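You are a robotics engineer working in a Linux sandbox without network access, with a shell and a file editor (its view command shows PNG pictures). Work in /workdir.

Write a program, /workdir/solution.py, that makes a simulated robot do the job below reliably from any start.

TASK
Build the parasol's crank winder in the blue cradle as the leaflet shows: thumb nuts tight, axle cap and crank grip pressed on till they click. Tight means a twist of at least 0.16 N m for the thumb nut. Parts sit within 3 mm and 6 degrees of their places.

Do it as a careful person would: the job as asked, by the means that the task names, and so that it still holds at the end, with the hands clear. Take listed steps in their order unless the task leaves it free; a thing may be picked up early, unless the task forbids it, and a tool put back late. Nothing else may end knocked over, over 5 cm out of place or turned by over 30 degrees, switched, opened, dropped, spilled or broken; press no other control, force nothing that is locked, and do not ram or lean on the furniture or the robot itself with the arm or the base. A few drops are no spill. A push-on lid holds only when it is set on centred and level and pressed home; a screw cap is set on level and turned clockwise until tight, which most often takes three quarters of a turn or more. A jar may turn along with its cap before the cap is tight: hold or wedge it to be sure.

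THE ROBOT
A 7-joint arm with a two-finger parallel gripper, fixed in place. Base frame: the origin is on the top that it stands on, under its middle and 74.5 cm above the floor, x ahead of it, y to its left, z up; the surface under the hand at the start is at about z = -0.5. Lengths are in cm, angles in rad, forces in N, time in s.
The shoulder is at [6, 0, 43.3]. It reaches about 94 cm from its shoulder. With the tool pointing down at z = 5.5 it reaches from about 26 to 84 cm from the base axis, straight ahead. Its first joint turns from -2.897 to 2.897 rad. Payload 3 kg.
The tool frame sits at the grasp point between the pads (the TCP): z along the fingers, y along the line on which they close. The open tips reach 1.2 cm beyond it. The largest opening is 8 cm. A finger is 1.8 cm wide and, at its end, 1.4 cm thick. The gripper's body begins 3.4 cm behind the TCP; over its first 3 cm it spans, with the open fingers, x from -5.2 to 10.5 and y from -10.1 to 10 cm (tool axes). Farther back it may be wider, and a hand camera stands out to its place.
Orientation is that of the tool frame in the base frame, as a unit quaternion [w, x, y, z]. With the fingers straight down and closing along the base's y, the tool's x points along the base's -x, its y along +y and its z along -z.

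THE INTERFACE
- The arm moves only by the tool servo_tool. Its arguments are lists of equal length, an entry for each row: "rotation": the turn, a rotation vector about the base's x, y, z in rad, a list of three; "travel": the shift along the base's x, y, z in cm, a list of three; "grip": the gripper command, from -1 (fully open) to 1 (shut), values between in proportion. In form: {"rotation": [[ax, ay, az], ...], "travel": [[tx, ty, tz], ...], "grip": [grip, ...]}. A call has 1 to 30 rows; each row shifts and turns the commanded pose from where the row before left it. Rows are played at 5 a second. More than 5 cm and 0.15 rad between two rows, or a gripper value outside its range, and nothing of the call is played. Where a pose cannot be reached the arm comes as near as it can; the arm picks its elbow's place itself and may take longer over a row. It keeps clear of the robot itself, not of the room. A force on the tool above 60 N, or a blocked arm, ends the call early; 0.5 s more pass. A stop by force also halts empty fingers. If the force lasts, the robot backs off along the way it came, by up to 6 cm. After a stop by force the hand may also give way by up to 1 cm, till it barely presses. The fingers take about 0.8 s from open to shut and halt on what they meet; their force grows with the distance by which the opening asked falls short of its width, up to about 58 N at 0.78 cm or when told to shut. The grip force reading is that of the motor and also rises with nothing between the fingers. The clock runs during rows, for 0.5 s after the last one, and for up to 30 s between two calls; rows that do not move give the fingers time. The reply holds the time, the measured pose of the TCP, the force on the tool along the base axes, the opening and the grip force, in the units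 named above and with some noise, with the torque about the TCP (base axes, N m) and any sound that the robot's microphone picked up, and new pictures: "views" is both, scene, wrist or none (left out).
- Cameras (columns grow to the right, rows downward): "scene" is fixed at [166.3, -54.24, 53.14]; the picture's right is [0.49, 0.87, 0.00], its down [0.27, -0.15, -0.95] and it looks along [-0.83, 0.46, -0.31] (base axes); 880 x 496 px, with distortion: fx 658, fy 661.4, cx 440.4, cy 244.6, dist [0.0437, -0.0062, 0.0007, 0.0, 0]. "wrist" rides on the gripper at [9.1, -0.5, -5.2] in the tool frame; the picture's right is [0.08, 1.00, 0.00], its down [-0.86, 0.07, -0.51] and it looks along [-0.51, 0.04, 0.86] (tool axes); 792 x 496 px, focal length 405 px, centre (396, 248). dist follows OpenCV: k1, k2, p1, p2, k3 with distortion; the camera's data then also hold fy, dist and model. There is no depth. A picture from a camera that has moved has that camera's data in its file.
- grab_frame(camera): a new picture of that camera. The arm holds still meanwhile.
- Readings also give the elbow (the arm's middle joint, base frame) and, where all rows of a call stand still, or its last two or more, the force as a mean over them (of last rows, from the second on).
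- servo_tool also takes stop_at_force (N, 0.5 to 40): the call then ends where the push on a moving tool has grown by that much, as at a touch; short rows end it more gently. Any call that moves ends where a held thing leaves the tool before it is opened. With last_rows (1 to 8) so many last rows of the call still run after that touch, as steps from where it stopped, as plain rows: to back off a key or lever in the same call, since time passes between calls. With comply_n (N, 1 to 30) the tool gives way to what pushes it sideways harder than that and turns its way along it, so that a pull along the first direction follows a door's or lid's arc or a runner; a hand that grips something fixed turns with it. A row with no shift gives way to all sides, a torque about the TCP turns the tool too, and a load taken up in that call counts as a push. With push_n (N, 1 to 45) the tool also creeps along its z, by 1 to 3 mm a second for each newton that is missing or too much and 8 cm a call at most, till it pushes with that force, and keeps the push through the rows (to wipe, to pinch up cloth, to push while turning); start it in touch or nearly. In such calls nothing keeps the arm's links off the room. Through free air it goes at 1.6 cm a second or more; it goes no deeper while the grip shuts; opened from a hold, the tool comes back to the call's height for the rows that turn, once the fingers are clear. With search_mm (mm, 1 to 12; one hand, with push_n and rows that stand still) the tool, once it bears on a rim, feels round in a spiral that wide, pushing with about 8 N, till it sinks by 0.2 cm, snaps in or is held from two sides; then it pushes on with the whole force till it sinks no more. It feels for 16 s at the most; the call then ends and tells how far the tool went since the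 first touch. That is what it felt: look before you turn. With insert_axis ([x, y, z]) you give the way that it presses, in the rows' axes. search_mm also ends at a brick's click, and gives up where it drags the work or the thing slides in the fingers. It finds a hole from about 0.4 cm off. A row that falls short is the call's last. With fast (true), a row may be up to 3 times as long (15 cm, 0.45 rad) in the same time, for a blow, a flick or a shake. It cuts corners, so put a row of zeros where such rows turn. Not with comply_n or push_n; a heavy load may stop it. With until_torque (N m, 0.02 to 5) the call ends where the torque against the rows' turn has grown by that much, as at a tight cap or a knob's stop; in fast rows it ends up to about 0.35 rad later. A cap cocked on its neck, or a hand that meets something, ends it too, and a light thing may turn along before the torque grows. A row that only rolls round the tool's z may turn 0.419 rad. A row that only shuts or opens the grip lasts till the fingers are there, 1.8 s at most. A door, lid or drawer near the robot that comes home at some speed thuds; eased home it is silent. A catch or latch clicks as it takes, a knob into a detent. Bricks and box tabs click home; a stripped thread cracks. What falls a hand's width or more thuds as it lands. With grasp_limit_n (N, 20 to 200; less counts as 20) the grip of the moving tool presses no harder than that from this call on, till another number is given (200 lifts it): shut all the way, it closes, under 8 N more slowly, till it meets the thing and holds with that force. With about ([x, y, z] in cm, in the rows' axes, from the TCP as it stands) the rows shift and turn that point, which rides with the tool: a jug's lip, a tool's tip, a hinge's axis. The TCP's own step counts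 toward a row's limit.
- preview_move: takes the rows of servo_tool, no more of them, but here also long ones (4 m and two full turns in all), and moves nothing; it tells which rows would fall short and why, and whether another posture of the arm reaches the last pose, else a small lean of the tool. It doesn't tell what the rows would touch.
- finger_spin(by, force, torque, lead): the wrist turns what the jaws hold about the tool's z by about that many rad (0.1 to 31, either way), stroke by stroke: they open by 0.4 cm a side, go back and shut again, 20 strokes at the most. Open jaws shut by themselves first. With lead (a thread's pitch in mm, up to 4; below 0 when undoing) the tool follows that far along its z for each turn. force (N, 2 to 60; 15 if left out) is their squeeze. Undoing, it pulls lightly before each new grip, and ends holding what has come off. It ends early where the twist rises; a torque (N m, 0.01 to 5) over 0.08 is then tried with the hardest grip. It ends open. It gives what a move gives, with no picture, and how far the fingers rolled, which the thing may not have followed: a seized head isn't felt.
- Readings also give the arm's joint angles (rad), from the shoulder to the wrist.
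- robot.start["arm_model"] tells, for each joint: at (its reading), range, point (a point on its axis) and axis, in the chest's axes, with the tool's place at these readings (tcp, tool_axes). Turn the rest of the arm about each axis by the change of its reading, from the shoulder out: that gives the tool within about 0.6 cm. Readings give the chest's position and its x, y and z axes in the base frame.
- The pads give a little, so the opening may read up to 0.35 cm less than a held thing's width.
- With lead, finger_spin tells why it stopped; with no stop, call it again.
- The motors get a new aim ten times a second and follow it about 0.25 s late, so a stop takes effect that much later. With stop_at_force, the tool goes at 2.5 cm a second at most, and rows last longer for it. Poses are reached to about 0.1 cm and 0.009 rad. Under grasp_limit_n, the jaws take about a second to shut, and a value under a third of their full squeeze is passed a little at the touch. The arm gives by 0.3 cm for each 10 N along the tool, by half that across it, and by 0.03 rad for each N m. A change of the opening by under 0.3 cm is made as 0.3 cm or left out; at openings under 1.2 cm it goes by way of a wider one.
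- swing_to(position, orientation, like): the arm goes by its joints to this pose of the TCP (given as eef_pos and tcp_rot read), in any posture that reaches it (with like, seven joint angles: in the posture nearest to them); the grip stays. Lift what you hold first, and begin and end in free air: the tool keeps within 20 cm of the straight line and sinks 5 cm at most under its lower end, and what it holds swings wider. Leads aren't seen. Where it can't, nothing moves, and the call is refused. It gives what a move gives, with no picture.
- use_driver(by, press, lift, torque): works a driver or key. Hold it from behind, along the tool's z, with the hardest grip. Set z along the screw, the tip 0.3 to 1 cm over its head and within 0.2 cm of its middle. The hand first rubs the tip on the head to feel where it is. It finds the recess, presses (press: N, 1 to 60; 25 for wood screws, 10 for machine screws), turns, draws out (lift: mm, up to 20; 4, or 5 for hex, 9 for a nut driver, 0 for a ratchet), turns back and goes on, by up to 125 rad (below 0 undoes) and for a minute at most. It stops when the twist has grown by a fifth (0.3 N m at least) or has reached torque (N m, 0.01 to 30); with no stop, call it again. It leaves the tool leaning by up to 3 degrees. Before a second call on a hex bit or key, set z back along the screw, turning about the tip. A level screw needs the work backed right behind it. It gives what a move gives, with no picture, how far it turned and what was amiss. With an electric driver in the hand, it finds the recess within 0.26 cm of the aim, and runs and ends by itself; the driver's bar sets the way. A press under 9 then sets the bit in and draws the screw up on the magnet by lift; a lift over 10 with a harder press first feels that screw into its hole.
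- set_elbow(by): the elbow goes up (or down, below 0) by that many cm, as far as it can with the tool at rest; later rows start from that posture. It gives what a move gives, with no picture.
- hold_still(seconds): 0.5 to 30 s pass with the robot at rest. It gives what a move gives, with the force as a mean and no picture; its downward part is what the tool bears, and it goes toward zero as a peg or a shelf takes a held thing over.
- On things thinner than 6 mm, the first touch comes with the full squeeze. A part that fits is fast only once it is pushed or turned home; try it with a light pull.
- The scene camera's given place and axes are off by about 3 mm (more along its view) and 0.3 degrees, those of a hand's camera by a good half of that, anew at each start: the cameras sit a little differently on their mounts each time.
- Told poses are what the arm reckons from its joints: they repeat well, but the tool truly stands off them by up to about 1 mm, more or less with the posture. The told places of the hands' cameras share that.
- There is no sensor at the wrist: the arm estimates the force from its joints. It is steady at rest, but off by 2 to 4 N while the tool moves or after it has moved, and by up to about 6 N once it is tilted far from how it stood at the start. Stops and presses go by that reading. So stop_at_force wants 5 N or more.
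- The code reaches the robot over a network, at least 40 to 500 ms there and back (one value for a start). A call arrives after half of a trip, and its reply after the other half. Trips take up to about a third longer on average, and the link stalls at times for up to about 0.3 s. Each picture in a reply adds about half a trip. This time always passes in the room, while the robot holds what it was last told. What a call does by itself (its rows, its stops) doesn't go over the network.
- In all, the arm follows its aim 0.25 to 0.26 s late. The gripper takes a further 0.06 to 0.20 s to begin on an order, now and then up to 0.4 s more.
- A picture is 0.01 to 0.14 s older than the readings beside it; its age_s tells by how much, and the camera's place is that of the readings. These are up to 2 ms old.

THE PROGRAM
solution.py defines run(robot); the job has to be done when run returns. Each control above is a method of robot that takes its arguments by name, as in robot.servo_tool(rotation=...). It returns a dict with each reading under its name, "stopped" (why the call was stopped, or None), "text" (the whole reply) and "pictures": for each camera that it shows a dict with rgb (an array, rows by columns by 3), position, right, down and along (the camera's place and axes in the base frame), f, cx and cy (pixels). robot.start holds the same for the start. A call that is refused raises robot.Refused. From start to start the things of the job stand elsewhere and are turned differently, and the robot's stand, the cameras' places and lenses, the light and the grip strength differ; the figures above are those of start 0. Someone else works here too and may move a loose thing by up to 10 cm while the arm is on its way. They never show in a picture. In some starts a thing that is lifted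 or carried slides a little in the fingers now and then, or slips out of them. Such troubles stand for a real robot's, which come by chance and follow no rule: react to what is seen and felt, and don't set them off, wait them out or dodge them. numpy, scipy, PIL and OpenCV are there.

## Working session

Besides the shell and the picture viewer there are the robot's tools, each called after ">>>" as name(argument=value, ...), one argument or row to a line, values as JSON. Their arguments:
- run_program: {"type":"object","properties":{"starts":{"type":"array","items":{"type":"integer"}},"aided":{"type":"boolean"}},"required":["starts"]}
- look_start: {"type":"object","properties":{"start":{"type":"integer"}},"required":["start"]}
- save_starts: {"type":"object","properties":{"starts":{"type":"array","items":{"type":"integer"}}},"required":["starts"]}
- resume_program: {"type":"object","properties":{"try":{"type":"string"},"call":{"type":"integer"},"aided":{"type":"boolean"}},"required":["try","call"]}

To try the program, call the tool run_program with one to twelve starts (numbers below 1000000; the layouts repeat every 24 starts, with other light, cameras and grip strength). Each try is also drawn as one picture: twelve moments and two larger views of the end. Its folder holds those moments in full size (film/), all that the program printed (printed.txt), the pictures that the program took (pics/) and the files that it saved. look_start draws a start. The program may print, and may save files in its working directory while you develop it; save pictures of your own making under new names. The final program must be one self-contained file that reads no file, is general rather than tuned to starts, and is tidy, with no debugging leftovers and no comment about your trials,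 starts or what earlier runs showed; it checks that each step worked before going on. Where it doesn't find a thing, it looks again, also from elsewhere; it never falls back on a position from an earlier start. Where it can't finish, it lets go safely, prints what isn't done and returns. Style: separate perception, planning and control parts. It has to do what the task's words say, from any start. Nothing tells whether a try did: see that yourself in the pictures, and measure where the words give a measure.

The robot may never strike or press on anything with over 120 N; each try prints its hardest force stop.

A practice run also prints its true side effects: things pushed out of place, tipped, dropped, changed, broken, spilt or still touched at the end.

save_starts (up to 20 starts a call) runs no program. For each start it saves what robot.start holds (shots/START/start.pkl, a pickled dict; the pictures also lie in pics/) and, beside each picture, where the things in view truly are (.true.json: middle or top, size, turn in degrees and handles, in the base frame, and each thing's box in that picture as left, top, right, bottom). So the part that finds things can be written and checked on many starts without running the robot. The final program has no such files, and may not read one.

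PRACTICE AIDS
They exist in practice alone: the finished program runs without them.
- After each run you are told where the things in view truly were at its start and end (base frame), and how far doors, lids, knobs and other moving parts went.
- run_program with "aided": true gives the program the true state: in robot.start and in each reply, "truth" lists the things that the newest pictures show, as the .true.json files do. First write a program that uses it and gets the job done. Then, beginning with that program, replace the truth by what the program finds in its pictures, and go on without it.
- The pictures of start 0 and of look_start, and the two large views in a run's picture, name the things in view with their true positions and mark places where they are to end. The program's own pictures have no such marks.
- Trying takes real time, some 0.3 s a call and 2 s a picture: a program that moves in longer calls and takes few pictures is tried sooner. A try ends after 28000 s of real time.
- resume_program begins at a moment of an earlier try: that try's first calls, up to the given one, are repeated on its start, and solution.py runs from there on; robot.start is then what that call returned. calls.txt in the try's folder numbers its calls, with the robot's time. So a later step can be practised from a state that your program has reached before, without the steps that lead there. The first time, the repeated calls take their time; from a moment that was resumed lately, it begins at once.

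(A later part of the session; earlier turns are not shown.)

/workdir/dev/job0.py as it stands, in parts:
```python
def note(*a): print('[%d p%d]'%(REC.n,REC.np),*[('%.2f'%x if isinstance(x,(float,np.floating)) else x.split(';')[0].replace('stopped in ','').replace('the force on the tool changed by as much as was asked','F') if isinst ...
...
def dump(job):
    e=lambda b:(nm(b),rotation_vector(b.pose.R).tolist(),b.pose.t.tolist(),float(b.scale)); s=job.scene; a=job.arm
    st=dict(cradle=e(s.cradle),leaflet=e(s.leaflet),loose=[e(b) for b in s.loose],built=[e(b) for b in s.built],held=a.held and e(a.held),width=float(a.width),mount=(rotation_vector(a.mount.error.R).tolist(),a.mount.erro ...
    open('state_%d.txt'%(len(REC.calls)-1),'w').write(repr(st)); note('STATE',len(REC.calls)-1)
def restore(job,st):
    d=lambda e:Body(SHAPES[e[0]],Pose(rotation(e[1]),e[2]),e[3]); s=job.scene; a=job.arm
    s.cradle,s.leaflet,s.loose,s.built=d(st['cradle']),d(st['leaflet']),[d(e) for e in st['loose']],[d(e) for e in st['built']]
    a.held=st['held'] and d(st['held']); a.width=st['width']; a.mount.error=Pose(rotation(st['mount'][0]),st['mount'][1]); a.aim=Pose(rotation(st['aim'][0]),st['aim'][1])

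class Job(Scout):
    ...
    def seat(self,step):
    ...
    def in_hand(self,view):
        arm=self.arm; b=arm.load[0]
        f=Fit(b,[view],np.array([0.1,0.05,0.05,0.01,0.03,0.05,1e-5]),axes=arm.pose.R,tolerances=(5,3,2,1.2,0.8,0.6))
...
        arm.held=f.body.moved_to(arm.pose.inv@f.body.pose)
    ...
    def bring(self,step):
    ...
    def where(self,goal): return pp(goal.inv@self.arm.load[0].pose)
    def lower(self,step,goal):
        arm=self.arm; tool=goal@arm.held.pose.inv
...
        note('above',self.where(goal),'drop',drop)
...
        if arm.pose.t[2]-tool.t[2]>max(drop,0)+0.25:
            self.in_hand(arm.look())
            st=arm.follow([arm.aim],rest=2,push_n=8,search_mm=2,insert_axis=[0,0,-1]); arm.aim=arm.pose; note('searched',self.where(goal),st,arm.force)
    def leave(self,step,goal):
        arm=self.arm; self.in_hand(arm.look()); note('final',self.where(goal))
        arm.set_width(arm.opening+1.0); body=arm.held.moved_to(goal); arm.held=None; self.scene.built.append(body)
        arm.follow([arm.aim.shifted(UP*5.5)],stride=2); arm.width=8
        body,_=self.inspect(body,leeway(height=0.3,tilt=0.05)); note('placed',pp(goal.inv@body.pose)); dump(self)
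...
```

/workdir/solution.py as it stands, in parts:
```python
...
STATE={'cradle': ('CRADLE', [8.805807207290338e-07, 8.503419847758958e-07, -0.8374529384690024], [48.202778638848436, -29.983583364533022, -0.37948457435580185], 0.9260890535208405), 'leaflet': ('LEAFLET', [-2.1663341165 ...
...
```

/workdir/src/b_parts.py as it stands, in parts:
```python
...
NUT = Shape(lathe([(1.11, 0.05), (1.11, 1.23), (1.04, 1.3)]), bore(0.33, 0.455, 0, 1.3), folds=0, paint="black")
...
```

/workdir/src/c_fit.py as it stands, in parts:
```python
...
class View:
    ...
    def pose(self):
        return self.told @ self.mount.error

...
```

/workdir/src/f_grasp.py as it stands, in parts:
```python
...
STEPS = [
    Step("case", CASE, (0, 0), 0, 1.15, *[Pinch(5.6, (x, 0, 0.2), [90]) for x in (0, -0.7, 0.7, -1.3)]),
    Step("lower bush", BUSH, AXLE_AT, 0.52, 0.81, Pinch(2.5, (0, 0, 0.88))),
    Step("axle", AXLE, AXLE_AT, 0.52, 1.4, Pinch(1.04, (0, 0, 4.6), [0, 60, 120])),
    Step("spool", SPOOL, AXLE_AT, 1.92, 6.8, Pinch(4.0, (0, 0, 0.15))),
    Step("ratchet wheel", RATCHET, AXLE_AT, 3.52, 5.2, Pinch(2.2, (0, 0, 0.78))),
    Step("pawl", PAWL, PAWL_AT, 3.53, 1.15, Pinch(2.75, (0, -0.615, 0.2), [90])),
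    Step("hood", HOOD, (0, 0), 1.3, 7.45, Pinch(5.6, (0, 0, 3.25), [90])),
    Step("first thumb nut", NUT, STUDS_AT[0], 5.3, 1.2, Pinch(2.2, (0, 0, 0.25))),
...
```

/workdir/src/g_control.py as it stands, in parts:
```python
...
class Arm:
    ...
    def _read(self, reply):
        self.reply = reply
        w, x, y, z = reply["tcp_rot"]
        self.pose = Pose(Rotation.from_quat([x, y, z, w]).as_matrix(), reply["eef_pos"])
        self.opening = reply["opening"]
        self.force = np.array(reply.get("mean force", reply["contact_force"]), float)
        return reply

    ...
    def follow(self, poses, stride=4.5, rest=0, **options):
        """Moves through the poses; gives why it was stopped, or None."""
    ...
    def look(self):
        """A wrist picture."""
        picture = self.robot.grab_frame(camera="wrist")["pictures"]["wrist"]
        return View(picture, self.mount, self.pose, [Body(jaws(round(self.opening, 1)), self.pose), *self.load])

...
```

```bash
cd /workdir && cat dev/job0.py dev/rec.py dev/build.py dev/lib.py dev/off.py dev/lg
```

```text
def note(*a): print('[%d p%d]'%(REC.n,REC.np),*[('%.2f'%x if isinstance(x,(float,np.floating)) else x.split(';')[0].replace('stopped in ','').replace('the force on the tool changed by as much as was asked','F') if isinstance(x,str) else x) for x in a])
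def pp(p): return '%s r%s'%(p.t.round(2),(rotation_vector(p.R)/DEG).round(1))
SHAPES=dict(CASE=CASE,HOOD=HOOD,BLOCK=BLOCK,BUSH=BUSH,CAP=CAP,PAWL=PAWL,SPOOL=SPOOL,GRIP=GRIP,NUT=NUT,RATCHET=RATCHET,CRANK=CRANK,AXLE=AXLE,CRADLE=CRADLE,LEAFLET=LEAFLET)
def nm(b): return [k for k,v in SHAPES.items() if v is b.shape][0]
def dump(job):
    e=lambda b:(nm(b),rotation_vector(b.pose.R).tolist(),b.pose.t.tolist(),float(b.scale)); s=job.scene; a=job.arm
    st=dict(cradle=e(s.cradle),leaflet=e(s.leaflet),loose=[e(b) for b in s.loose],built=[e(b) for b in s.built],held=a.held and e(a.held),width=float(a.width),mount=(rotation_vector(a.mount.error.R).tolist(),a.mount.error.t.tolist()),aim=(rotation_vector(a.aim.R).tolist(),a.aim.t.tolist()))
    open('state_%d.txt'%(len(REC.calls)-1),'w').write(repr(st)); note('STATE',len(REC.calls)-1)
def restore(job,st):
    d=lambda e:Body(SHAPES[e[0]],Pose(rotation(e[1]),e[2]),e[3]); s=job.scene; a=job.arm
    s.cradle,s.leaflet,s.loose,s.built=d(st['cradle']),d(st['leaflet']),[d(e) for e in st['loose']],[d(e) for e in st['built']]
    a.held=st['held'] and d(st['held']); a.width=st['width']; a.mount.error=Pose(rotation(st['mount'][0]),st['mount'][1]); a.aim=Pose(rotation(st['aim'][0]),st['aim'][1])

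class Job(Scout):
    def swap(self,old,new):
        for L in (self.scene.loose,self.scene.built):
            if old in L: L[L.index(old)]=new
        return new
    def refit(self,body,views,freedom,span=0.5):
        sh=body.shape; g=[body]
        if sh.folds==6: g=[body.moved_to(body.pose@Pose.at(yaw=a*DEG)) for a in range(-30,30,10)]
        f=pin_down(g,views,span,self.scene.around(body),freedom)
        note('refit',nm(body),f.support,pp(body.pose.inv@f.body.pose))
        return f
    def inspect(self,body,freedom=leeway(height=0.05,tilt=0.01)):
        views=self.look_around(body.middle,12+1.2*body.radius,2,lowest=5)
        f=self.refit(body,views,freedom)
        return self.swap(body,f.body),views
    def seat(self,step):
        s=self.scene; B={b.shape:b for b in s.built}
        base=B[CASE].pose if CASE in B else s.cradle.pose@Pose.at(z=PLATE_TOP*s.scale)
        seat=base@Pose(t=step.seat*s.scale)
        if step.shape is AXLE: seat.t[:2]=B[BUSH].pose.t[:2]
        if AXLE in B and tuple(step.seat[:2])==AXLE_AT:
            a=B[AXLE]; seat=seat@Pose.at(yaw=wrap(a.pose.yaw-seat.yaw,np.pi/3)); seat.t[:2]=a([0,0,7.5])[:2]
        if step.shape is GRIP: seat.t[:2]=B[CRANK]([CRANK_THROW,0,2.8])[:2]
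        return seat
    def in_hand(self,view):
        arm=self.arm; b=arm.load[0]
        f=Fit(b,[view],np.array([0.1,0.05,0.05,0.01,0.03,0.05,1e-5]),axes=arm.pose.R,tolerances=(5,3,2,1.2,0.8,0.6))
        note('inhand',f.support,f.count,f.moved[:3].round(2),(f.moved[3:6]/DEG).round(1))
        arm.held=f.body.moved_to(arm.pose.inv@f.body.pose)
    def take(self,body,grasp,views):
        arm=self.arm; arm.width=grasp.opening
        assert self.go(hover_over(body.pose@grasp.hold,body))
        v=arm.look(); body=self.swap(body,self.refit(body,views+[v],leeway(height=0.05,tilt=0.01)).body)
        tool=body.pose@grasp.hold
        s=arm.follow([hover_over(tool,body),tool],stop_at_force=10); arm.settle(tool,within=0.07,tries=2)
        op=arm.set_width(0); note('closed',op,'want',grasp.width,s,arm.force,pp(tool.inv@arm.pose))
        self.scene.loose.remove(body); arm.held=body.moved_to(grasp.hold.inv)
        arm.follow([arm.aim.shifted(UP*(4.5 if body.shape is AXLE else 2.5))],stride=1.5)
        self.in_hand(arm.look())
    def bring(self,step):
        s=self.scene; arm=self.arm; note('=====',step.name)
        body=min((b for b in s.loose if b.shape is step.shape),key=lambda b:abs(self.planner.kinematics.polar(b.middle)[1]-50))
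        body,views=self.inspect(body,leeway(height=0.05,tilt=0.05 if step.shape in(AXLE,GRIP) else 0.003))
        while not (plan:=self.planner.fitting(step,body,self.seat(step),self.relief([body]))):
            grasp,goal=self.planner.setting_down(body,np.array([b.middle for b in s.bodies()]),self.relief([body])); note('shift',pp(grasp.hold),pp(goal))
            self.take(body,grasp,views); tool=goal@arm.held.pose.inv
            assert self.go(tool.shifted(UP*1.5))
            st=arm.follow([tool.shifted(-0.2*UP)],stride=0.3,stop_at_force=8); note('down',self.where(goal),st)
            body=arm.load[0]; arm.set_width(arm.opening+1.4); arm.held=None; s.loose.append(body)
            arm.follow([hover_over(arm.aim,body)],stride=1.5)
            body,views=self.inspect(body)
        grasp,goal=plan
        note('grasp',pp(grasp.hold),grasp.cost)
        self.take(body,grasp,views)
        over=goal.shifted(UP*(step.entry*s.scale+1.2))
        assert self.go(over@arm.held.pose.inv)
        arm.follow([goal.shifted(UP*(step.entry*s.scale+0.4))@arm.held.pose.inv])
        v=arm.look(); self.in_hand(v); v.blockers[1:]=arm.load
        for b in [s.cradle]+s.built:
            if b.shape in (CRADLE,CASE,AXLE,HOOD,CRANK):
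                f=Fit(b,[v],leeway(shift=0.1,height=0.01,turn=0.01),s.around(b)); note('  host',nm(b),f.support,f.count,f.moved[:3].round(2))
        arm.settle(goal.shifted(UP*(step.entry*s.scale+0.2))@arm.held.pose.inv,within=0.03,tries=4)
        dump(self); return goal
    def where(self,goal): return pp(goal.inv@self.arm.load[0].pose)
    def lower(self,step,goal):
        arm=self.arm; tool=goal@arm.held.pose.inv
        drop=self.planner.drop(tool,self.relief(),arm.opening) if step.shape in(SPOOL,RATCHET) else -0.3
        note('above',self.where(goal),'drop',drop)
        st=arm.follow([tool.shifted(UP*drop)],stride=0.25,stop_at_force=10); note('lowered',self.where(goal),st,arm.force)
        if arm.pose.t[2]-tool.t[2]>max(drop,0)+0.25:
            self.in_hand(arm.look())
            st=arm.follow([arm.aim],rest=2,push_n=8,search_mm=2,insert_axis=[0,0,-1]); arm.aim=arm.pose; note('searched',self.where(goal),st,arm.force)
    def leave(self,step,goal):
        arm=self.arm; self.in_hand(arm.look()); note('final',self.where(goal))
        arm.set_width(arm.opening+1.0); body=arm.held.moved_to(goal); arm.held=None; self.scene.built.append(body)
        arm.follow([arm.aim.shifted(UP*5.5)],stride=2); arm.width=8
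        body,_=self.inspect(body,leeway(height=0.3,tilt=0.05)); note('placed',pp(goal.inv@body.pose)); dump(self)
def run(robot):
    job=Job(robot); STATE=globals().get('STATE')
    if STATE: restore(job,STATE)
    else: job.survey(); dump(job)
    for step in STEPS[len(job.scene.built):globals().get('UPTO',7)]:
        goal=job.bring(step); job.lower(step,goal); job.leave(step,goal)
# ---- development recorder ----
import pickle as _pk, time as _tm, sys as _sys, traceback as _tb
class _Rec:
    def __init__(s,robot):
        s._r=robot; s.start=robot.start; s.Refused=robot.Refused; s.calls=[('start',{},s._strip(robot.start))]; s.f=open('calls_log.txt','w'); s.truth=robot.start.get('truth'); s.n=0; s.np=0
    def _strip(s,r):
        r=dict(r); r['pictures']={k:{**p,'rgb':cv2.imencode('.png',p['rgb'],[cv2.IMWRITE_PNG_COMPRESSION,1])[1]} for k,p in (r.get('pictures') or {}).items()}; return r
    def __getattr__(s,name):
        fn=getattr(s._r,name)
        def call(**kw):
            r=fn(**kw); s.calls.append((name,kw,s._strip(r))); s.truth=r.get('truth') or s.truth
            if name=='grab_frame': s.np+=1
            if 'eef_pos' in r:
                s.n+=1
                opt={k:v for k,v in kw.items() if k not in('travel','rotation','grip')}
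                extra=[l for l in r['text'].split('\n') if l.split(':')[0] not in ('time','eef_pos','tcp_rot','contact_force','mean force','wrist_torque','opening','gripper_force','joint angles','elbow','chest position','chest axes',"joints allow a turn about the tool's z of")]
                print(s.n,name[:6],r['time'],np.sum(kw['travel'],0).round(2).tolist() if 'travel' in kw else '',opt or '','->',r['eef_pos'],'F',r.get('mean force',r['contact_force']),'Tz',r['wrist_torque'][2],'op',r['opening'],r['gripper_force'],*extra,file=s.f,flush=True)
            elif name=='preview_move' and 'short' in r['text']: print('  preview',r['text'],file=s.f,flush=True)
            elif name=='grab_frame': print('  pic',s.np,kw['camera'],file=s.f,flush=True)
            return r
        return call
_run=run
def run(robot):
    global REC
    REC=_Rec(robot); keep=_sys.stdout; _sys.stdout=open('log.txt','w',buffering=1); t0=_tm.time(); c0=_tm.process_time()
    np.set_printoptions(suppress=True,precision=3,linewidth=200)
    try: _run(REC)
    except BaseException: _tb.print_exc(file=_sys.stdout)
    print('real %.0f cpu %.0f pics %d'%(_tm.time()-t0,_tm.process_time()-c0,REC.np))
    _sys.stdout=keep
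    _pk.dump(REC.calls,open('calls.pkl','wb'))
    print(''.join(open('log.txt').readlines()[-2:])[-250:])
import glob,sys
parts=[open(f).read().rstrip('\n') for f in sorted(glob.glob('/workdir/src/*.py'))]
s='\n\n\n'.join(parts)+'\n'
for f in sys.argv[1:]:
    if '=' in f: s+='\n'+f+'\n'
    elif ':' in f: s+='\nSTATE='+open('/workdir/runs/%s/state_%s.txt'%tuple(f.split(':'))).read()+'\n'
    else: s+='\n\n'+open(f'/workdir/dev/{f}.py').read()
compile(s,'solution.py','exec')
open('/workdir/solution.py','w').write(s)
import glob as _g, sys, pickle, json, time
for _f in sorted(_g.glob('/workdir/src/*.py')):
    exec(compile(open(_f).read(),_f,'exec'))
sys.path.insert(0,'/workdir/dev')
from mont import mont
np.set_printoptions(suppress=True,precision=3,linewidth=200)
def overlay(view,bodies,size=400,others=(),zoom=1.15,centre=None,half=None,flip=True,dots=True):
    b=bodies[0]; c=view.project(b.middle if centre is None else centre); h=half or max(20,b.radius/view.pixel_size(b.middle)*zoom)
    k=size/(2*h); M=np.array([[k,0,size/2-k*c[0]],[0,k,size/2-k*c[1]]])
    im=cv2.warpAffine(view.rgb[...,::-1],M,(size,size),flags=cv2.INTER_CUBIC); im=(255*(im/255.)**0.7).astype(np.uint8)
    for b in bodies if dots else []:
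        ct=Contour(b,view,[o for o in [*bodies,*others] if o is not b],spacing=max(1.5,5/k))
        if len(ct)==0: continue
        off,w=ct.match(3,0.6)
        for p,ww in zip(ct.pixels@M[:,:2].T+M[:,2],w):
            cv2.circle(im,tuple(np.round(p*16).astype(int)),12,(0,255,255) if ww>0.4 else (255,0,255),-1,cv2.LINE_AA,4)
    return np.ascontiguousarray(im[::-1,::-1]) if flip else im
def label(im,t): cv2.putText(im,t,(3,14),0,0.45,(255,255,255),1,cv2.LINE_AA); return im
def shot(s):
    d=pickle.load(open(f'/workdir/shots/{s}/start.pkl','rb'))
    t=json.load(open(f'/workdir/shots/{s}/pics/000_scene.true.json'))['things']; return d,t
def calls(run):
    L=pickle.load(open(f'/workdir/runs/{run}/calls.pkl','rb'))
    return L
def views_of(run,mount=None,pick=None):
    """wrist views (and scene views) of a recorded run"""
    mount=mount or Mount(); W=[]; S=[]; n=0
    for name,kw,r in calls(run):
        if 'eef_pos' in r:
            q=r['tcp_rot']; T=Pose(Rotation.from_quat([*q[1:],q[0]]).as_matrix(),r['eef_pos']); op=r['opening']
        if name!='grab_frame': continue
        n+=1
        if pick is not None and n not in pick: continue
        p=dict(r['pictures'][kw['camera']]); p['rgb']=cv2.imdecode(p['rgb'],1)
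        if kw['camera']=='wrist':
            v=View(p,mount,T,[Body(jaws(round(op,1)),T)]); W.append(v)
        else: v=View(p,Mount()); S.append(v)
        v.truth=r.get('truth'); v.n=n
    return W,S
from lib import *
SHAPES=dict(CASE=CASE,HOOD=HOOD,BLOCK=BLOCK,BUSH=BUSH,CAP=CAP,PAWL=PAWL,SPOOL=SPOOL,GRIP=GRIP,NUT=NUT,RATCHET=RATCHET,CRANK=CRANK,AXLE=AXLE,CRADLE=CRADLE,LEAFLET=LEAFLET)
def nm(b): return [k for k,v in SHAPES.items() if v is b.shape][0]
def pp(p): return '%s r%s'%(p.t.round(3),(rotation_vector(p.R)/DEG).round(1))
def state(run,n):
    st=eval(open(f'/workdir/runs/{run}/state_{n}.txt').read()); s=Scene(); d=lambda e:Body(SHAPES[e[0]],Pose(rotation(e[1]),e[2]),e[3])
    s.cradle,s.leaflet,s.loose,s.built=d(st['cradle']),d(st['leaflet']),[d(e) for e in st['loose']],[d(e) for e in st['built']]
    m=Mount(); m.error=Pose(rotation(st['mount'][0]),st['mount'][1]); return s,m,st['held'] and d(st['held'])
#!/bin/bash
# show log of the newest (or given) run
d=${1:-$(ls /workdir/runs | sort | tail -1)}
sed 's/  */ /g;s/\[ /[/g;s/ \]/]/g;s/\([^0-9]\)0\./\1./g' /workdir/runs/$d/log.txt | cut -c1-180
```

View /workdir/start0/pics/000_scene.png

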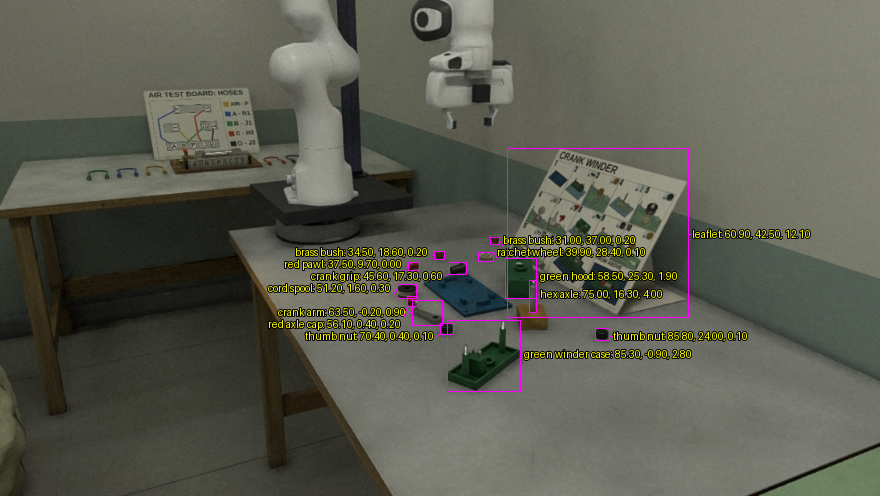

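```bash
cd /workdir && ls runs && dev/lg && tail -20 runs/018_start11/calls_log.txt; ls view | tail -30
```

```text
003_start0
010_start23
010_start3
011_start0
012_start0
013_start1
013_start10
013_start11
013_start12
013_start2
013_start3
013_start4
013_start5
013_start6
013_start7
013_start8
013_start9
014_start11
015_start11
016_start11
017_start11
018_start11
[0 p1] ===== pawl
[2 p3] refit PAWL .63 [-.05 -.01 -.05] r[. -. -.1]
[2 p3] shift [.02 -.57 1.5] r[21.6 -164.4 2.7] [56.44 -20.67 -.38] r[. . .]
[3 p4] refit PAWL .62 [. -.01 -.01] r[. -.5 -.]
[6 p4] closed 2.44 want 2.52 None [-.16 -1.24 .97] [-.04 .02 .06] r[.1 -.4 .1]
[7 p5] inhand .57 242 [-.07 .05 -.01] [. -1.7 .1]
[9 p5] down [.05 .01 -.11] r[-.2 -.1 -.1] row 6: F
[13 p7] refit PAWL .63 [-.15 .02 -.] r[.3 -. .2]
[13 p7] grasp [. -.57 1.4] r[-. -179.8 .2] .69
[14 p8] refit PAWL .59 [.01 . .01] r[.3 -.3 -.1]
[18 p8] closed 2.48 want 2.55 None [-.3 -1.18 1.43] [.01 -. .04] r[-.2 -. .2]
[19 p9] inhand .53 259 [-.08 .01 -.] [-.1 -.5 -.4]
[21 p10] inhand .44 260 [.03 .02 -.03] [-.1 1. -.1]
[21 p10] host CRADLE .66 790 [-.03 . -.01]
[21 p10] host CASE .67 1263 [-.09 .03 -.]
[21 p10] host AXLE .43 210 [.09 . .01]
[26 p10] STATE 44
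[26 p10] above [-.05 .07 1.32] r[.3 -.2 .] drop -.30
[27 p10] lowered [-.01 .01 -.06] r[.4 -.2 .1] None [-.3 -.8 7.]
[27 p11] inhand .24 261 [.09 .02 -.05] [-.1 .2 1.4]
[27 p11] final [-.09 .02 -.01] r[.6 -. -1.2]
[31 p13] refit PAWL .57 [-.06 .03 -.07] r[1. -1.3 .8]
[31 p13] placed [-.06 .03 -.07] r[1. -1.3 .8]
[31 p13] STATE 54
[31 p13] ===== hood
[33 p15] refit HOOD .70 [-.05 -.03 -.09] r[-.1 -. -.]
[33 p15] grasp [. -. 4.22] r[. -179.8 -.1] 1.37
[34 p16] refit HOOD .70 [-.01 . .02] r[.1 -.2 .]
[37 p16] closed 5.14 want 5.19 None [.34 .71 .64] [-.01 .04 .03] r[-.1 -.2 -.1]
[38 p17] inhand .68 639 [.07 -.01 -.1] [-.1 .1 .1]
Traceback (most recent call last):
 File "solution.py", line 1536, in run
 try: _run(REC)
 ~~~~^^^^^
 File "solution.py", line 1503, in run
 goal=job.bring(step); job.lower(step,goal); job.leave(step,goal)
 File "solution.py", line 1476, in bring
 assert self.go(over@arm.held.pose.inv)
 ~~~~~~~^^^^^^^^^^^^^^^^^^^^^^^^
 File "solution.py", line 1316, in go
 raise Trouble(f"a move was stopped: {stopped}")
<run_path>.Trouble: a move was stopped: stopped in row 18: the held thing left the tool; the commanded pose is now the measured one
real 70 cpu 7 pics 17
27 servo_ 350.4 [0.0, 0.0, -1.57] {'stop_at_force': 10} -> [50.19, -31.89, 4.95] F [-0.3, -0.8, 7.0] Tz -0.05 op 2.48 59.4
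  pic 11 wrist
28 servo_ 352.0 [0.0, 0.0, 0.0] {'grasp_limit_n': 200} -> [50.19, -31.88, 4.95] F [0.94, -1.11, 2.0] Tz -0.11 op 3.48 0.0
29 servo_ 353.2 [0.0, 0.0, 5.5]  -> [50.18, -31.86, 10.19] F [-0.5, 0.4, -0.3] Tz -0.09 op 3.48 0.2
30 servo_ 354.7 [0.57, -1.0, 0.57]  -> [50.8, -32.88, 10.86] F [-0.9, 1.4, -0.3] Tz -0.18 op 7.99 0.0
  pic 12 wrist
31 servo_ 357.9 [0.68, 1.82, 0.0]  -> [51.44, -30.95, 10.76] F [-0.1, -1.5, 0.5] Tz -0.14 op 7.99 0.1
  pic 13 wrist
32 servo_ 361.6 [0.39, -26.84, 3.13]  -> [51.82, -57.79, 13.91] F [0.5, -0.5, 0.1] Tz -0.01 op 7.99 0.1
  pic 14 wrist
33 servo_ 364.8 [0.6, 2.12, 0.0]  -> [52.37, -55.75, 13.93] F [0.3, 0.0, 0.9] Tz -0.11 op 7.99 0.1
  pic 15 wrist
34 servo_ 369.8 [1.09, -1.51, -7.72]  -> [53.54, -57.17, 6.2] F [-0.2, -0.6, 0.0] Tz -0.04 op 6.59 0.1
  pic 16 wrist
35 servo_ 372.1 [-0.0, -0.02, -2.48] {'stop_at_force': 10} -> [53.52, -57.14, 3.66] F [0.3, -0.4, 0.7] Tz -0.15 op 6.59 0.1
36 servo_ 372.8 [0.0, -0.11, 0.04]  -> [53.5, -57.29, 3.7] F [0.3, 0.7, 0.6] Tz -0.21 op 6.59 0.0
37 servo_ 374.5 [0.0, 0.0, 0.0] {'grasp_limit_n': 200} -> [53.49, -57.3, 3.69] F [0.34, 0.71, 0.64] Tz -0.2 op 5.14 59.8
38 servo_ 375.5 [0.0, 0.0, 2.5]  -> [53.42, -57.25, 6.14] F [1.9, 0.1, -0.8] Tz -0.1 op 5.14 59.4
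  pic 17 wrist
39 servo_ 379.9 [-5.26, 27.26, 7.58]  -> [51.49, -39.39, 16.2] F [-0.7, -0.5, 1.0] Tz -0.08 op 0.41 0.0 stopped in row 18: the held thing left the tool; the commanded pose is now the measured one
L000.png
L001.png
L002.png
L003.png
L004.png
L005.png
L007.png
L008.png
L009.png
L011.png
L012.png
L013.png
Lb.png
m1.png
m2.png
m3.png
```

View /workdir/view/Lb.png

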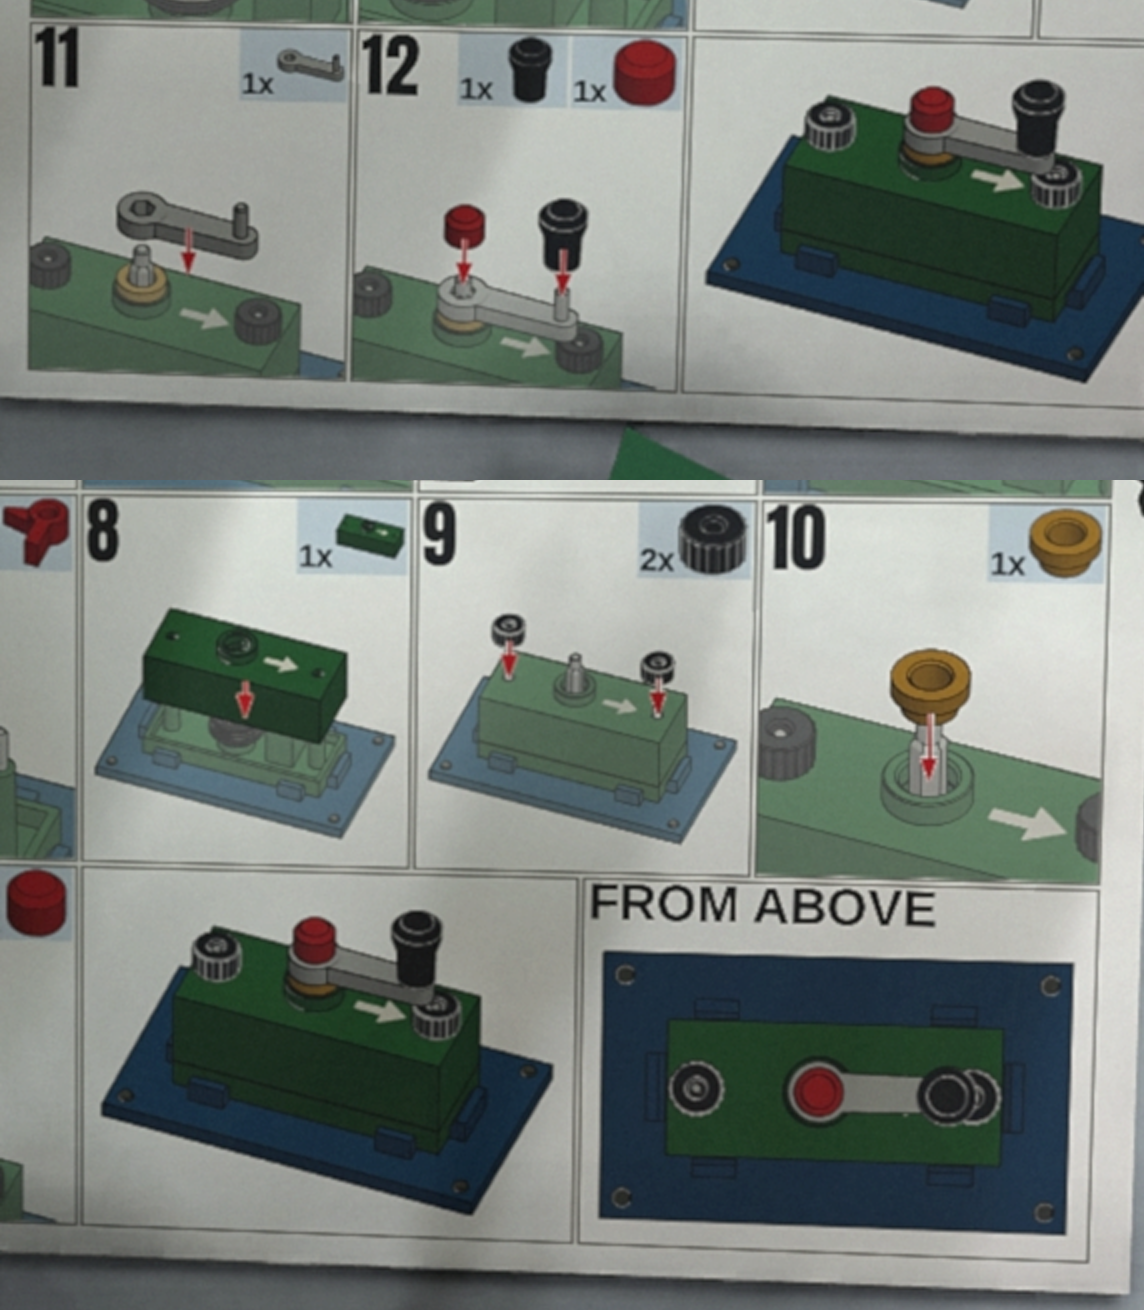

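```bash
cd /workdir && python3 - <<'E'
s=open('dev/job0.py').read()
s=s.replace("""        goal=job.bring(step); job.lower(step,goal); job.leave(step,goal)""","""        goal=job.bring(step); arm=job.arm
        if step.shape is NUT:
            tool=goal@arm.held.pose.inv
            st=arm.follow([tool],stride=0.2,stop_at_force=6); note('lowered',job.where(goal),st,arm.force); job.in_hand(arm.look()); dump(job)
            r=arm._read(robot.finger_spin(by=6.28,force=15,torque=0.22,lead=1)); arm.aim=arm.pose; arm.width=arm.opening; note(job.where(goal)); print(r['text']); job.in_hand(arm.look()); dump(job)
            return
        job.lower(step,goal); job.leave(step,goal)""")
open('dev/job0.py','w').write(s)
E
python3 dev/build.py job0 018_start11:54 UPTO=13 rec
```

```text
(no output)
```

>>> resume_program(
  try="018_start11",
  call=314,
  aided=true,
)

```text
start 11: the program ran to its end; ended at 379 s after 18 calls; force stops 0; side effects: none; picture: runs/019_start11/film.png
truly, at the start (base frame, cm): green winder case middle [41.1, -8.3, 2.6], turned 158.0 degrees; brass bush middle [38.2, -39.0, 0.3], turned 71.0 degrees; hex axle middle [60.5, -38.3, 3.8], turned 42.0 degrees; cord spool middle [29.7, 4.8, 0.4], turned -48.0 degrees; ratchet wheel middle [32.3, -32.3, 0.2], turned -50.0 degrees; red pawl middle [55.2, -28.3, 0.1], turned 19.0 degrees; green hood middle [53.6, -57.4, 1.9], turned 75.0 degrees; brass bush middle [26.0, -13.9, 0.3], turned 43.0 degrees; crank arm middle [43.1, -44.0, 0.9], turned 55.0 degrees; thumb nut middle [67.8, -36.5, 0.2], turned -22.0 degrees; thumb nut middle [37.7, -19.4, 0.2], turned -145.0 degrees; red axle cap middle [64.7, -23.6, 0.3], turned 57.0 degrees; crank grip middle [40.2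, -32.8, 0.6], turned -138.0 degrees; leaflet middle [72.7, -10.8, 13.4], turned -47.0 degrees; wooden axle block middle [60.5, -38.3, 0.8], turned -45.0 degrees
truly, at the end (base frame, cm): green winder case middle [48.2, -30.1, 3.4], turned -48.0 degrees; brass bush middle [47.9, -29.7, 1.6], turned 91.0 degrees; hex axle middle [47.9, -29.7, 4.7], turned -50.0 degrees; cord spool middle [47.9, -29.7, 3.0], turned -50.0 degrees; ratchet wheel middle [47.8, -29.6, 4.3], turned -50.0 degrees; red pawl middle [50.0, -31.5, 4.2], turned -49.0 degrees; green hood middle [65.9, -58.7, 2.5], turned 62.0 degrees; brass bush middle [26.0, -13.9, 0.3], turned 43.0 degrees; crank arm middle [43.1, -44.0, 0.9], turned 55.0 degrees; thumb nut middle [67.8, -36.5, 0.2], turned -22.0 degrees; thumb nut middle [37.7, -19.4, 0.2], turned -145.0 degrees; red axle cap middle [64.7, -23.6, 0.3], turned 57.0 degrees; crank grip middle [40.2, -32.8, 0.6], turned -138.0 degrees; wooden axle block middle [60.4, -38.3, 0.8], turned -45.0 degrees
<run_path>.Trouble: a move was stopped: stopped in row 8: the held thing left the tool; the commanded pose is now the measured one
real 17 cpu 2 pics 5
```

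```bash
cd /workdir && dev/lg
```

```text
[0 p1] ===== hood
[2 p3] refit HOOD .72 [-.05 -.03 -.09] r[-.1 -. -.]
[2 p3] grasp [. -. 4.22] r[. -179.9 -.2] 1.37
[3 p4] refit HOOD .66 [-.02 -. .01] r[. -.2 .1]
[7 p4] closed 5.14 want 5.19 None [1.49 -.37 .55] [.04 -.06 -.01] r[-.1 .2 -.1]
[8 p5] inhand .69 645 [.08 -.01 -.12] [. -.5 .2]
Traceback (most recent call last):
 File "solution.py", line 1542, in run
 try: _run(REC)
 ~~~~^^^^^
 File "solution.py", line 1503, in run
 goal=job.bring(step); arm=job.arm
 File "solution.py", line 1476, in bring
 assert self.go(over@arm.held.pose.inv)
 ~~~~~~~^^^^^^^^^^^^^^^^^^^^^^^^
 File "solution.py", line 1316, in go
 raise Trouble(f"a move was stopped: {stopped}")
<run_path>.Trouble: a move was stopped: stopped in row 8: the held thing left the tool; the commanded pose is now the measured one
real 17 cpu 2 pics 5
```

```bash
cd /workdir && cat runs/019_start11/calls_log.txt | tail -5; ls runs/019_start11 runs/019_start11/film runs/019_start11/pics
```

```text
6 servo_ 373.7 [-0.01, -0.05, 0.02]  -> [53.56, -57.36, 3.7] F [-0.2, -1.2, 0.4] Tz -0.09 op 6.59 0.0
7 servo_ 375.4 [0.0, 0.0, 0.0] {'grasp_limit_n': 200} -> [53.57, -57.39, 3.72] F [1.49, -0.37, 0.55] Tz -0.12 op 5.14 59.9
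8 servo_ 376.4 [0.0, 0.0, 2.5]  -> [53.52, -57.38, 6.23] F [-0.2, -0.3, -0.7] Tz -0.21 op 5.14 59.7
  pic 5 wrist
9 servo_ 378.7 [-5.25, 27.25, 7.58]  -> [53.46, -53.06, 16.27] F [-0.1, -1.3, -0.1] Tz 0.12 op 0.7 0.1 heard: thud stopped in row 8: the held thing left the tool; the commanded pose is now the measured one
runs/019_start11:
calls.pkl
calls.txt
calls_log.txt
film
film.png
log.txt
pics
printed.txt
solution.py

runs/019_start11/film:
00_304s.png
01_304s.png
02_322s.png
03_322s.png
04_340s.png
05_340s.png
06_358s.png
07_358s.png
08_377s.png
09_377s.png
10_379s.png
11_379s.png

runs/019_start11/pics:
355_wrist.json
355_wrist.png
356_wrist.json
356_wrist.png
359_wrist.json
359_wrist.png
362_wrist.json
362_wrist.png
365_wrist.json
365_wrist.png
371_wrist.json
371_wrist.png
```

View /workdir/runs/019_start11/film.png

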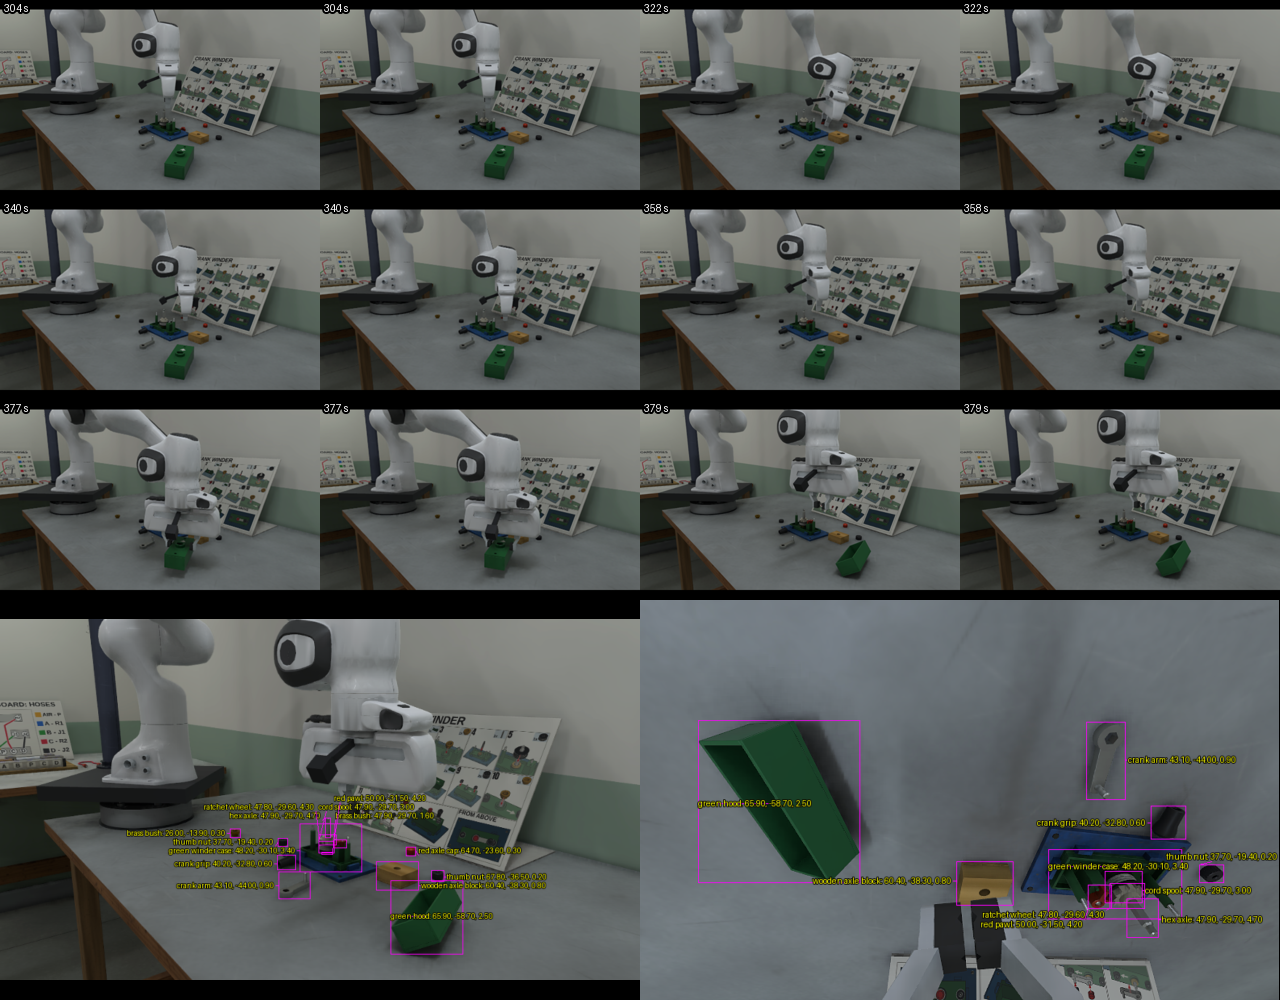

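```bash
cd /workdir && sed -i 's/Pinch(5.6, (0, 0, 3.25), \[90\])/Pinch(5.6, (0, 0, 2.4), [90])/' src/f_grasp.py && sed -i 's/if step.shape in(SPOOL,RATCHET) else -0.3/if step.entry>5 else -0.3/' dev/job0.py && python3 dev/build.py job0 018_start11:54 UPTO=13 rec
```

```text
(no output)
```

>>> resume_program(
  try="018_start11",
  call=314,
  aided=true,
)

```text
start 11: the program ran to its end; ended at 462 s after 60 calls; force stops 0; side effects: none; picture: runs/020_start11/film.png
truly, at the start (base frame, cm): green winder case middle [41.1, -8.3, 2.6], turned 158.0 degrees; brass bush middle [38.2, -39.0, 0.3], turned 71.0 degrees; hex axle middle [60.5, -38.3, 3.8], turned 42.0 degrees; cord spool middle [29.7, 4.8, 0.4], turned -48.0 degrees; ratchet wheel middle [32.3, -32.3, 0.2], turned -50.0 degrees; red pawl middle [55.2, -28.3, 0.1], turned 19.0 degrees; green hood middle [53.6, -57.4, 1.9], turned 75.0 degrees; brass bush middle [26.0, -13.9, 0.3], turned 43.0 degrees; crank arm middle [43.1, -44.0, 0.9], turned 55.0 degrees; thumb nut middle [67.8, -36.5, 0.2], turned -22.0 degrees; thumb nut middle [37.7, -19.4, 0.2], turned -145.0 degrees; red axle cap middle [64.7, -23.6, 0.3], turned 57.0 degrees; crank grip middle [40.2, -32.8, 0.6], turned -138.0 degrees; leaflet middle [72.7, -10.8, 13.4], turned -47.0 degrees; wooden axle block middle [60.5, -38.3, 0.8], turned -45.0 degrees
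truly, at the end (base frame, cm): green winder case middle [48.3, -30.0, 3.4], turned -48.0 degrees; hex axle middle [47.9, -29.6, 4.7], turned -50.0 degrees; green hood middle [48.3, -30.0, 4.0], turned -48.0 degrees; brass bush middle [26.0, -13.9, 0.3], turned 43.0 degrees; crank arm middle [43.1, -44.0, 0.9], turned 55.0 degrees; thumb nut middle [67.8, -36.5, 0.2], turned -22.0 degrees; thumb nut middle [44.8, -26.2, 6.5], turned 176.0 degrees; red axle cap middle [64.7, -23.6, 0.3], turned 57.0 degrees; crank grip middle [40.2, -32.8, 0.6], turned -138.0 degrees; wooden axle block middle [60.4, -38.3, 0.8], turned -45.0 degrees; leaflet middle [72.7, -10.8, 13.4], turned -47.0 degrees
[34 p16] STATE 60
real 112 cpu 5 pics 16
```

```bash
cd /workdir && dev/lg
```

```text
[0 p1] ===== hood
[2 p3] refit HOOD .79 [-.06 -.02 -.07] r[-.1 -. -.]
[2 p3] grasp [. -. 3.43] r[. -179.9 -.2] 1.05
[3 p4] refit HOOD .71 [-.01 -.01 -.01] r[.1 -.2 .1]
[5 p4] closed 5.11 want 5.19 None [.18 -1.42 2.07] [.03 -.02 .06] r[-.2 -.2 .1]
[6 p5] inhand .68 592 [-.02 .04 -.1] [. -.2 -.2]
[8 p6] inhand .63 600 [.05 -.04 .02] [. .4 .2]
[8 p6] host CRADLE .73 426 [-.06 .02 -.]
[8 p6] host CASE .59 272 [-.1 .07 .]
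[8 p6] host AXLE .00 0 [. . .]
[13 p6] STATE 23
[13 p6] above [-.06 .05 7.12] r[.1 .1 .1] drop .20
[14 p6] lowered [-.07 .04 .13] r[-.1 -.2 .1] None [.5 -1.4 .7]
[14 p7] inhand .54 601 [-.02 .01 -.01] [. -.1 -.1]
[14 p7] final [-.05 .05 .14] r[-.2 -.3 .2]
[18 p9] refit HOOD .66 [.01 -. -.01] r[-.4 -.3 .8]
[18 p9] placed [.01 -. -.01] r[-.4 -.3 .8]
[18 p9] STATE 33
[18 p9] ===== first thumb nut
[21 p11] refit NUT .70 [.03 -.02 -.04] r[-. . -6.8]
[21 p11] grasp [. . 1.44] r[-109.6 -142.8 .1] .55
[23 p12] refit NUT .70 [-.02 -. -.02] r[-.1 .1 -1.9]
[25 p12] closed 1.92 want 2.04 None [.06 .47 1.81] [-.06 . -.01] r[. .1 -.3]
[26 p13] inhand .73 177 [.02 .02 .02] [-.1 -.3 -.2]
[28 p14] inhand .69 177 [.02 .01 .01] [.1 -.1 -.4]
[28 p14] host CRADLE .60 685 [.02 -.03 -.01]
[28 p14] host CASE .52 328 [.02 .06 -.]
[28 p14] host AXLE .16 131 [.03 -.07 .]
[28 p14] host HOOD .57 664 [.04 -. -.01]
[32 p14] STATE 56
[33 p14] lowered [-.03 -.01 .54] r[-.1 . .1] row 6: F [-.5 -1.8 2.1]
[33 p15] inhand .64 188 [-.04 .02 -.04] [. -.3 -.5]
[33 p15] STATE 58
[34 p15] [-.01 -.05 .51] r[-.2 -.5 .3]
time: 461.8
eef_pos: [44.67, -26.14, 7.24]
tcp_rot: [.001, .884, .468, .004]
contact_force: [.7, -.6, .8]
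mean force: [.56, -.68, .97]
wrist_torque: [.1, .07, -.08]
opening: 3.18
gripper_force: .1
joint angles: [-.344, .611, -.152, 2.384, .567, .173, 1.14]
elbow: [28.9, -9.5, 64.49]
chest position: [-.0, .01, 43.31]
chest axes: [[1.0, .0, .0], [.0, 1.0, .0], [.0, .0, 1.0]]
fingers rolled: 6.283
strokes: 3
[34 p16] inhand .64 192 [.02 .01 -.02] [.3 .1 .5]
[34 p16] STATE 60
real 112 cpu 5 pics 16
```

```bash
cd /workdir && tail -5 runs/020_start11/calls_log.txt; tail -3 runs/020_start11/calls.txt | cut -c1-200; cat > dev/t1.py <<'E'
def run(robot):
    job=Job(robot); restore(job,STATE); arm=job.arm; goal=job.seat(STEPS[7])
    for k in range(6):
        r=arm._read(robot.finger_spin(by=6.28,force=15,torque=0.22,lead=1.5)); arm.aim=arm.pose; arm.width=arm.opening
        job.in_hand(arm.look()); note(job.where(goal),[(t['middle'],t.get('turn')) for t in robot.truth if 'nut' in t['name']] if 0 else '')
        dump(job)
        if r.get('fingers rolled',7)<6.2: break
    print([t for t in robot.truth if 'nut' in str(t)])
E
python3 dev/build.py job0 020_start11:60 t1 rec
```

```text
32 servo_ 432.4 [-0.0, 0.02, -0.01]  -> [44.72, -26.19, 8.06] F [0.7, -0.6, 1.2] Tz -0.1 op 1.92 60.7
33 servo_ 434.1 [0.0, 0.0, -1.31] {'stop_at_force': 6} -> [44.7, -26.15, 7.31] F [-0.5, -1.8, 2.1] Tz -0.18 op 1.92 60.6 stopped in row 6: the force on the tool changed by as much as was asked; the commanded pose now lies on the row's line, as far along as the tool got
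  pic 15 wrist
34 finger 461.8  {'by': 6.28, 'force': 15, 'torque': 0.22, 'lead': 1} -> [44.67, -26.14, 7.24] F [0.56, -0.68, 0.97] Tz -0.08 op 3.18 0.1 fingers rolled: 6.283 strokes: 3
  pic 16 wrist
372 434.2 s grab_frame
373 461.8 s finger_spin
374 461.9 s grab_frame
```

>>> resume_program(
  try="020_start11",
  call=374,
  aided=true,
)

```text
start 11: the program ran to its end; ended at 628 s after 13 calls; force stops 0; side effects: none; picture: runs/021_start11/film.png
truly, at the start (base frame, cm): green winder case middle [41.1, -8.3, 2.6], turned 158.0 degrees; brass bush middle [38.2, -39.0, 0.3], turned 71.0 degrees; hex axle middle [60.5, -38.3, 3.8], turned 42.0 degrees; cord spool middle [29.7, 4.8, 0.4], turned -48.0 degrees; ratchet wheel middle [32.3, -32.3, 0.2], turned -50.0 degrees; red pawl middle [55.2, -28.3, 0.1], turned 19.0 degrees; green hood middle [53.6, -57.4, 1.9], turned 75.0 degrees; brass bush middle [26.0, -13.9, 0.3], turned 43.0 degrees; crank arm middle [43.1, -44.0, 0.9], turned 55.0 degrees; thumb nut middle [67.8, -36.5, 0.2], turned -22.0 degrees; thumb nut middle [37.7, -19.4, 0.2], turned -145.0 degrees; red axle cap middle [64.7, -23.6, 0.3], turned 57.0 degrees; crank grip middle [40.2, -32.8, 0.6], turned -138.0 degrees; leaflet middle [72.7, -10.8, 13.4], turned -47.0 degrees; wooden axle block middle [60.5, -38.3, 0.8], turned -45.0 degrees
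truly, at the end (base frame, cm): green winder case middle [48.3, -30.0, 3.4], turned -48.0 degrees; hex axle middle [47.9, -29.6, 4.7], turned -50.0 degrees; green hood middle [48.2, -30.0, 4.0], turned -48.0 degrees; brass bush middle [26.0, -13.9, 0.3], turned 43.0 degrees; crank arm middle [43.1, -44.0, 0.9], turned 55.0 degrees; thumb nut middle [67.8, -36.5, 0.2], turned -22.0 degrees; thumb nut middle [44.8, -26.2, 6.0], turned 80.0 degrees; red axle cap middle [64.7, -23.6, 0.3], turned 57.0 degrees; crank grip middle [40.2, -32.8, 0.6], turned -138.0 degrees; wooden axle block middle [60.4, -38.3, 0.8], turned -45.0 degrees; leaflet middle [72.7, -10.8, 13.4], turned -47.0 degrees
: [67.8, -36.5, 0.2], 'size': [2.0, 2.0, 1.2], 'yaw': -22.0, 'tilt': 0, 'foot_top_z': [-0.4, 0.8]}, {'name': 'thumb nut', 'centre': [44.8, -26.2, 6.0], 'size': [2.0, 2.0, 1.2], 'yaw': 80.0, 'tilt': 0, 'foot_top_z': [5.4, 6.6]}]
real 286 cpu 1 pics 7
```

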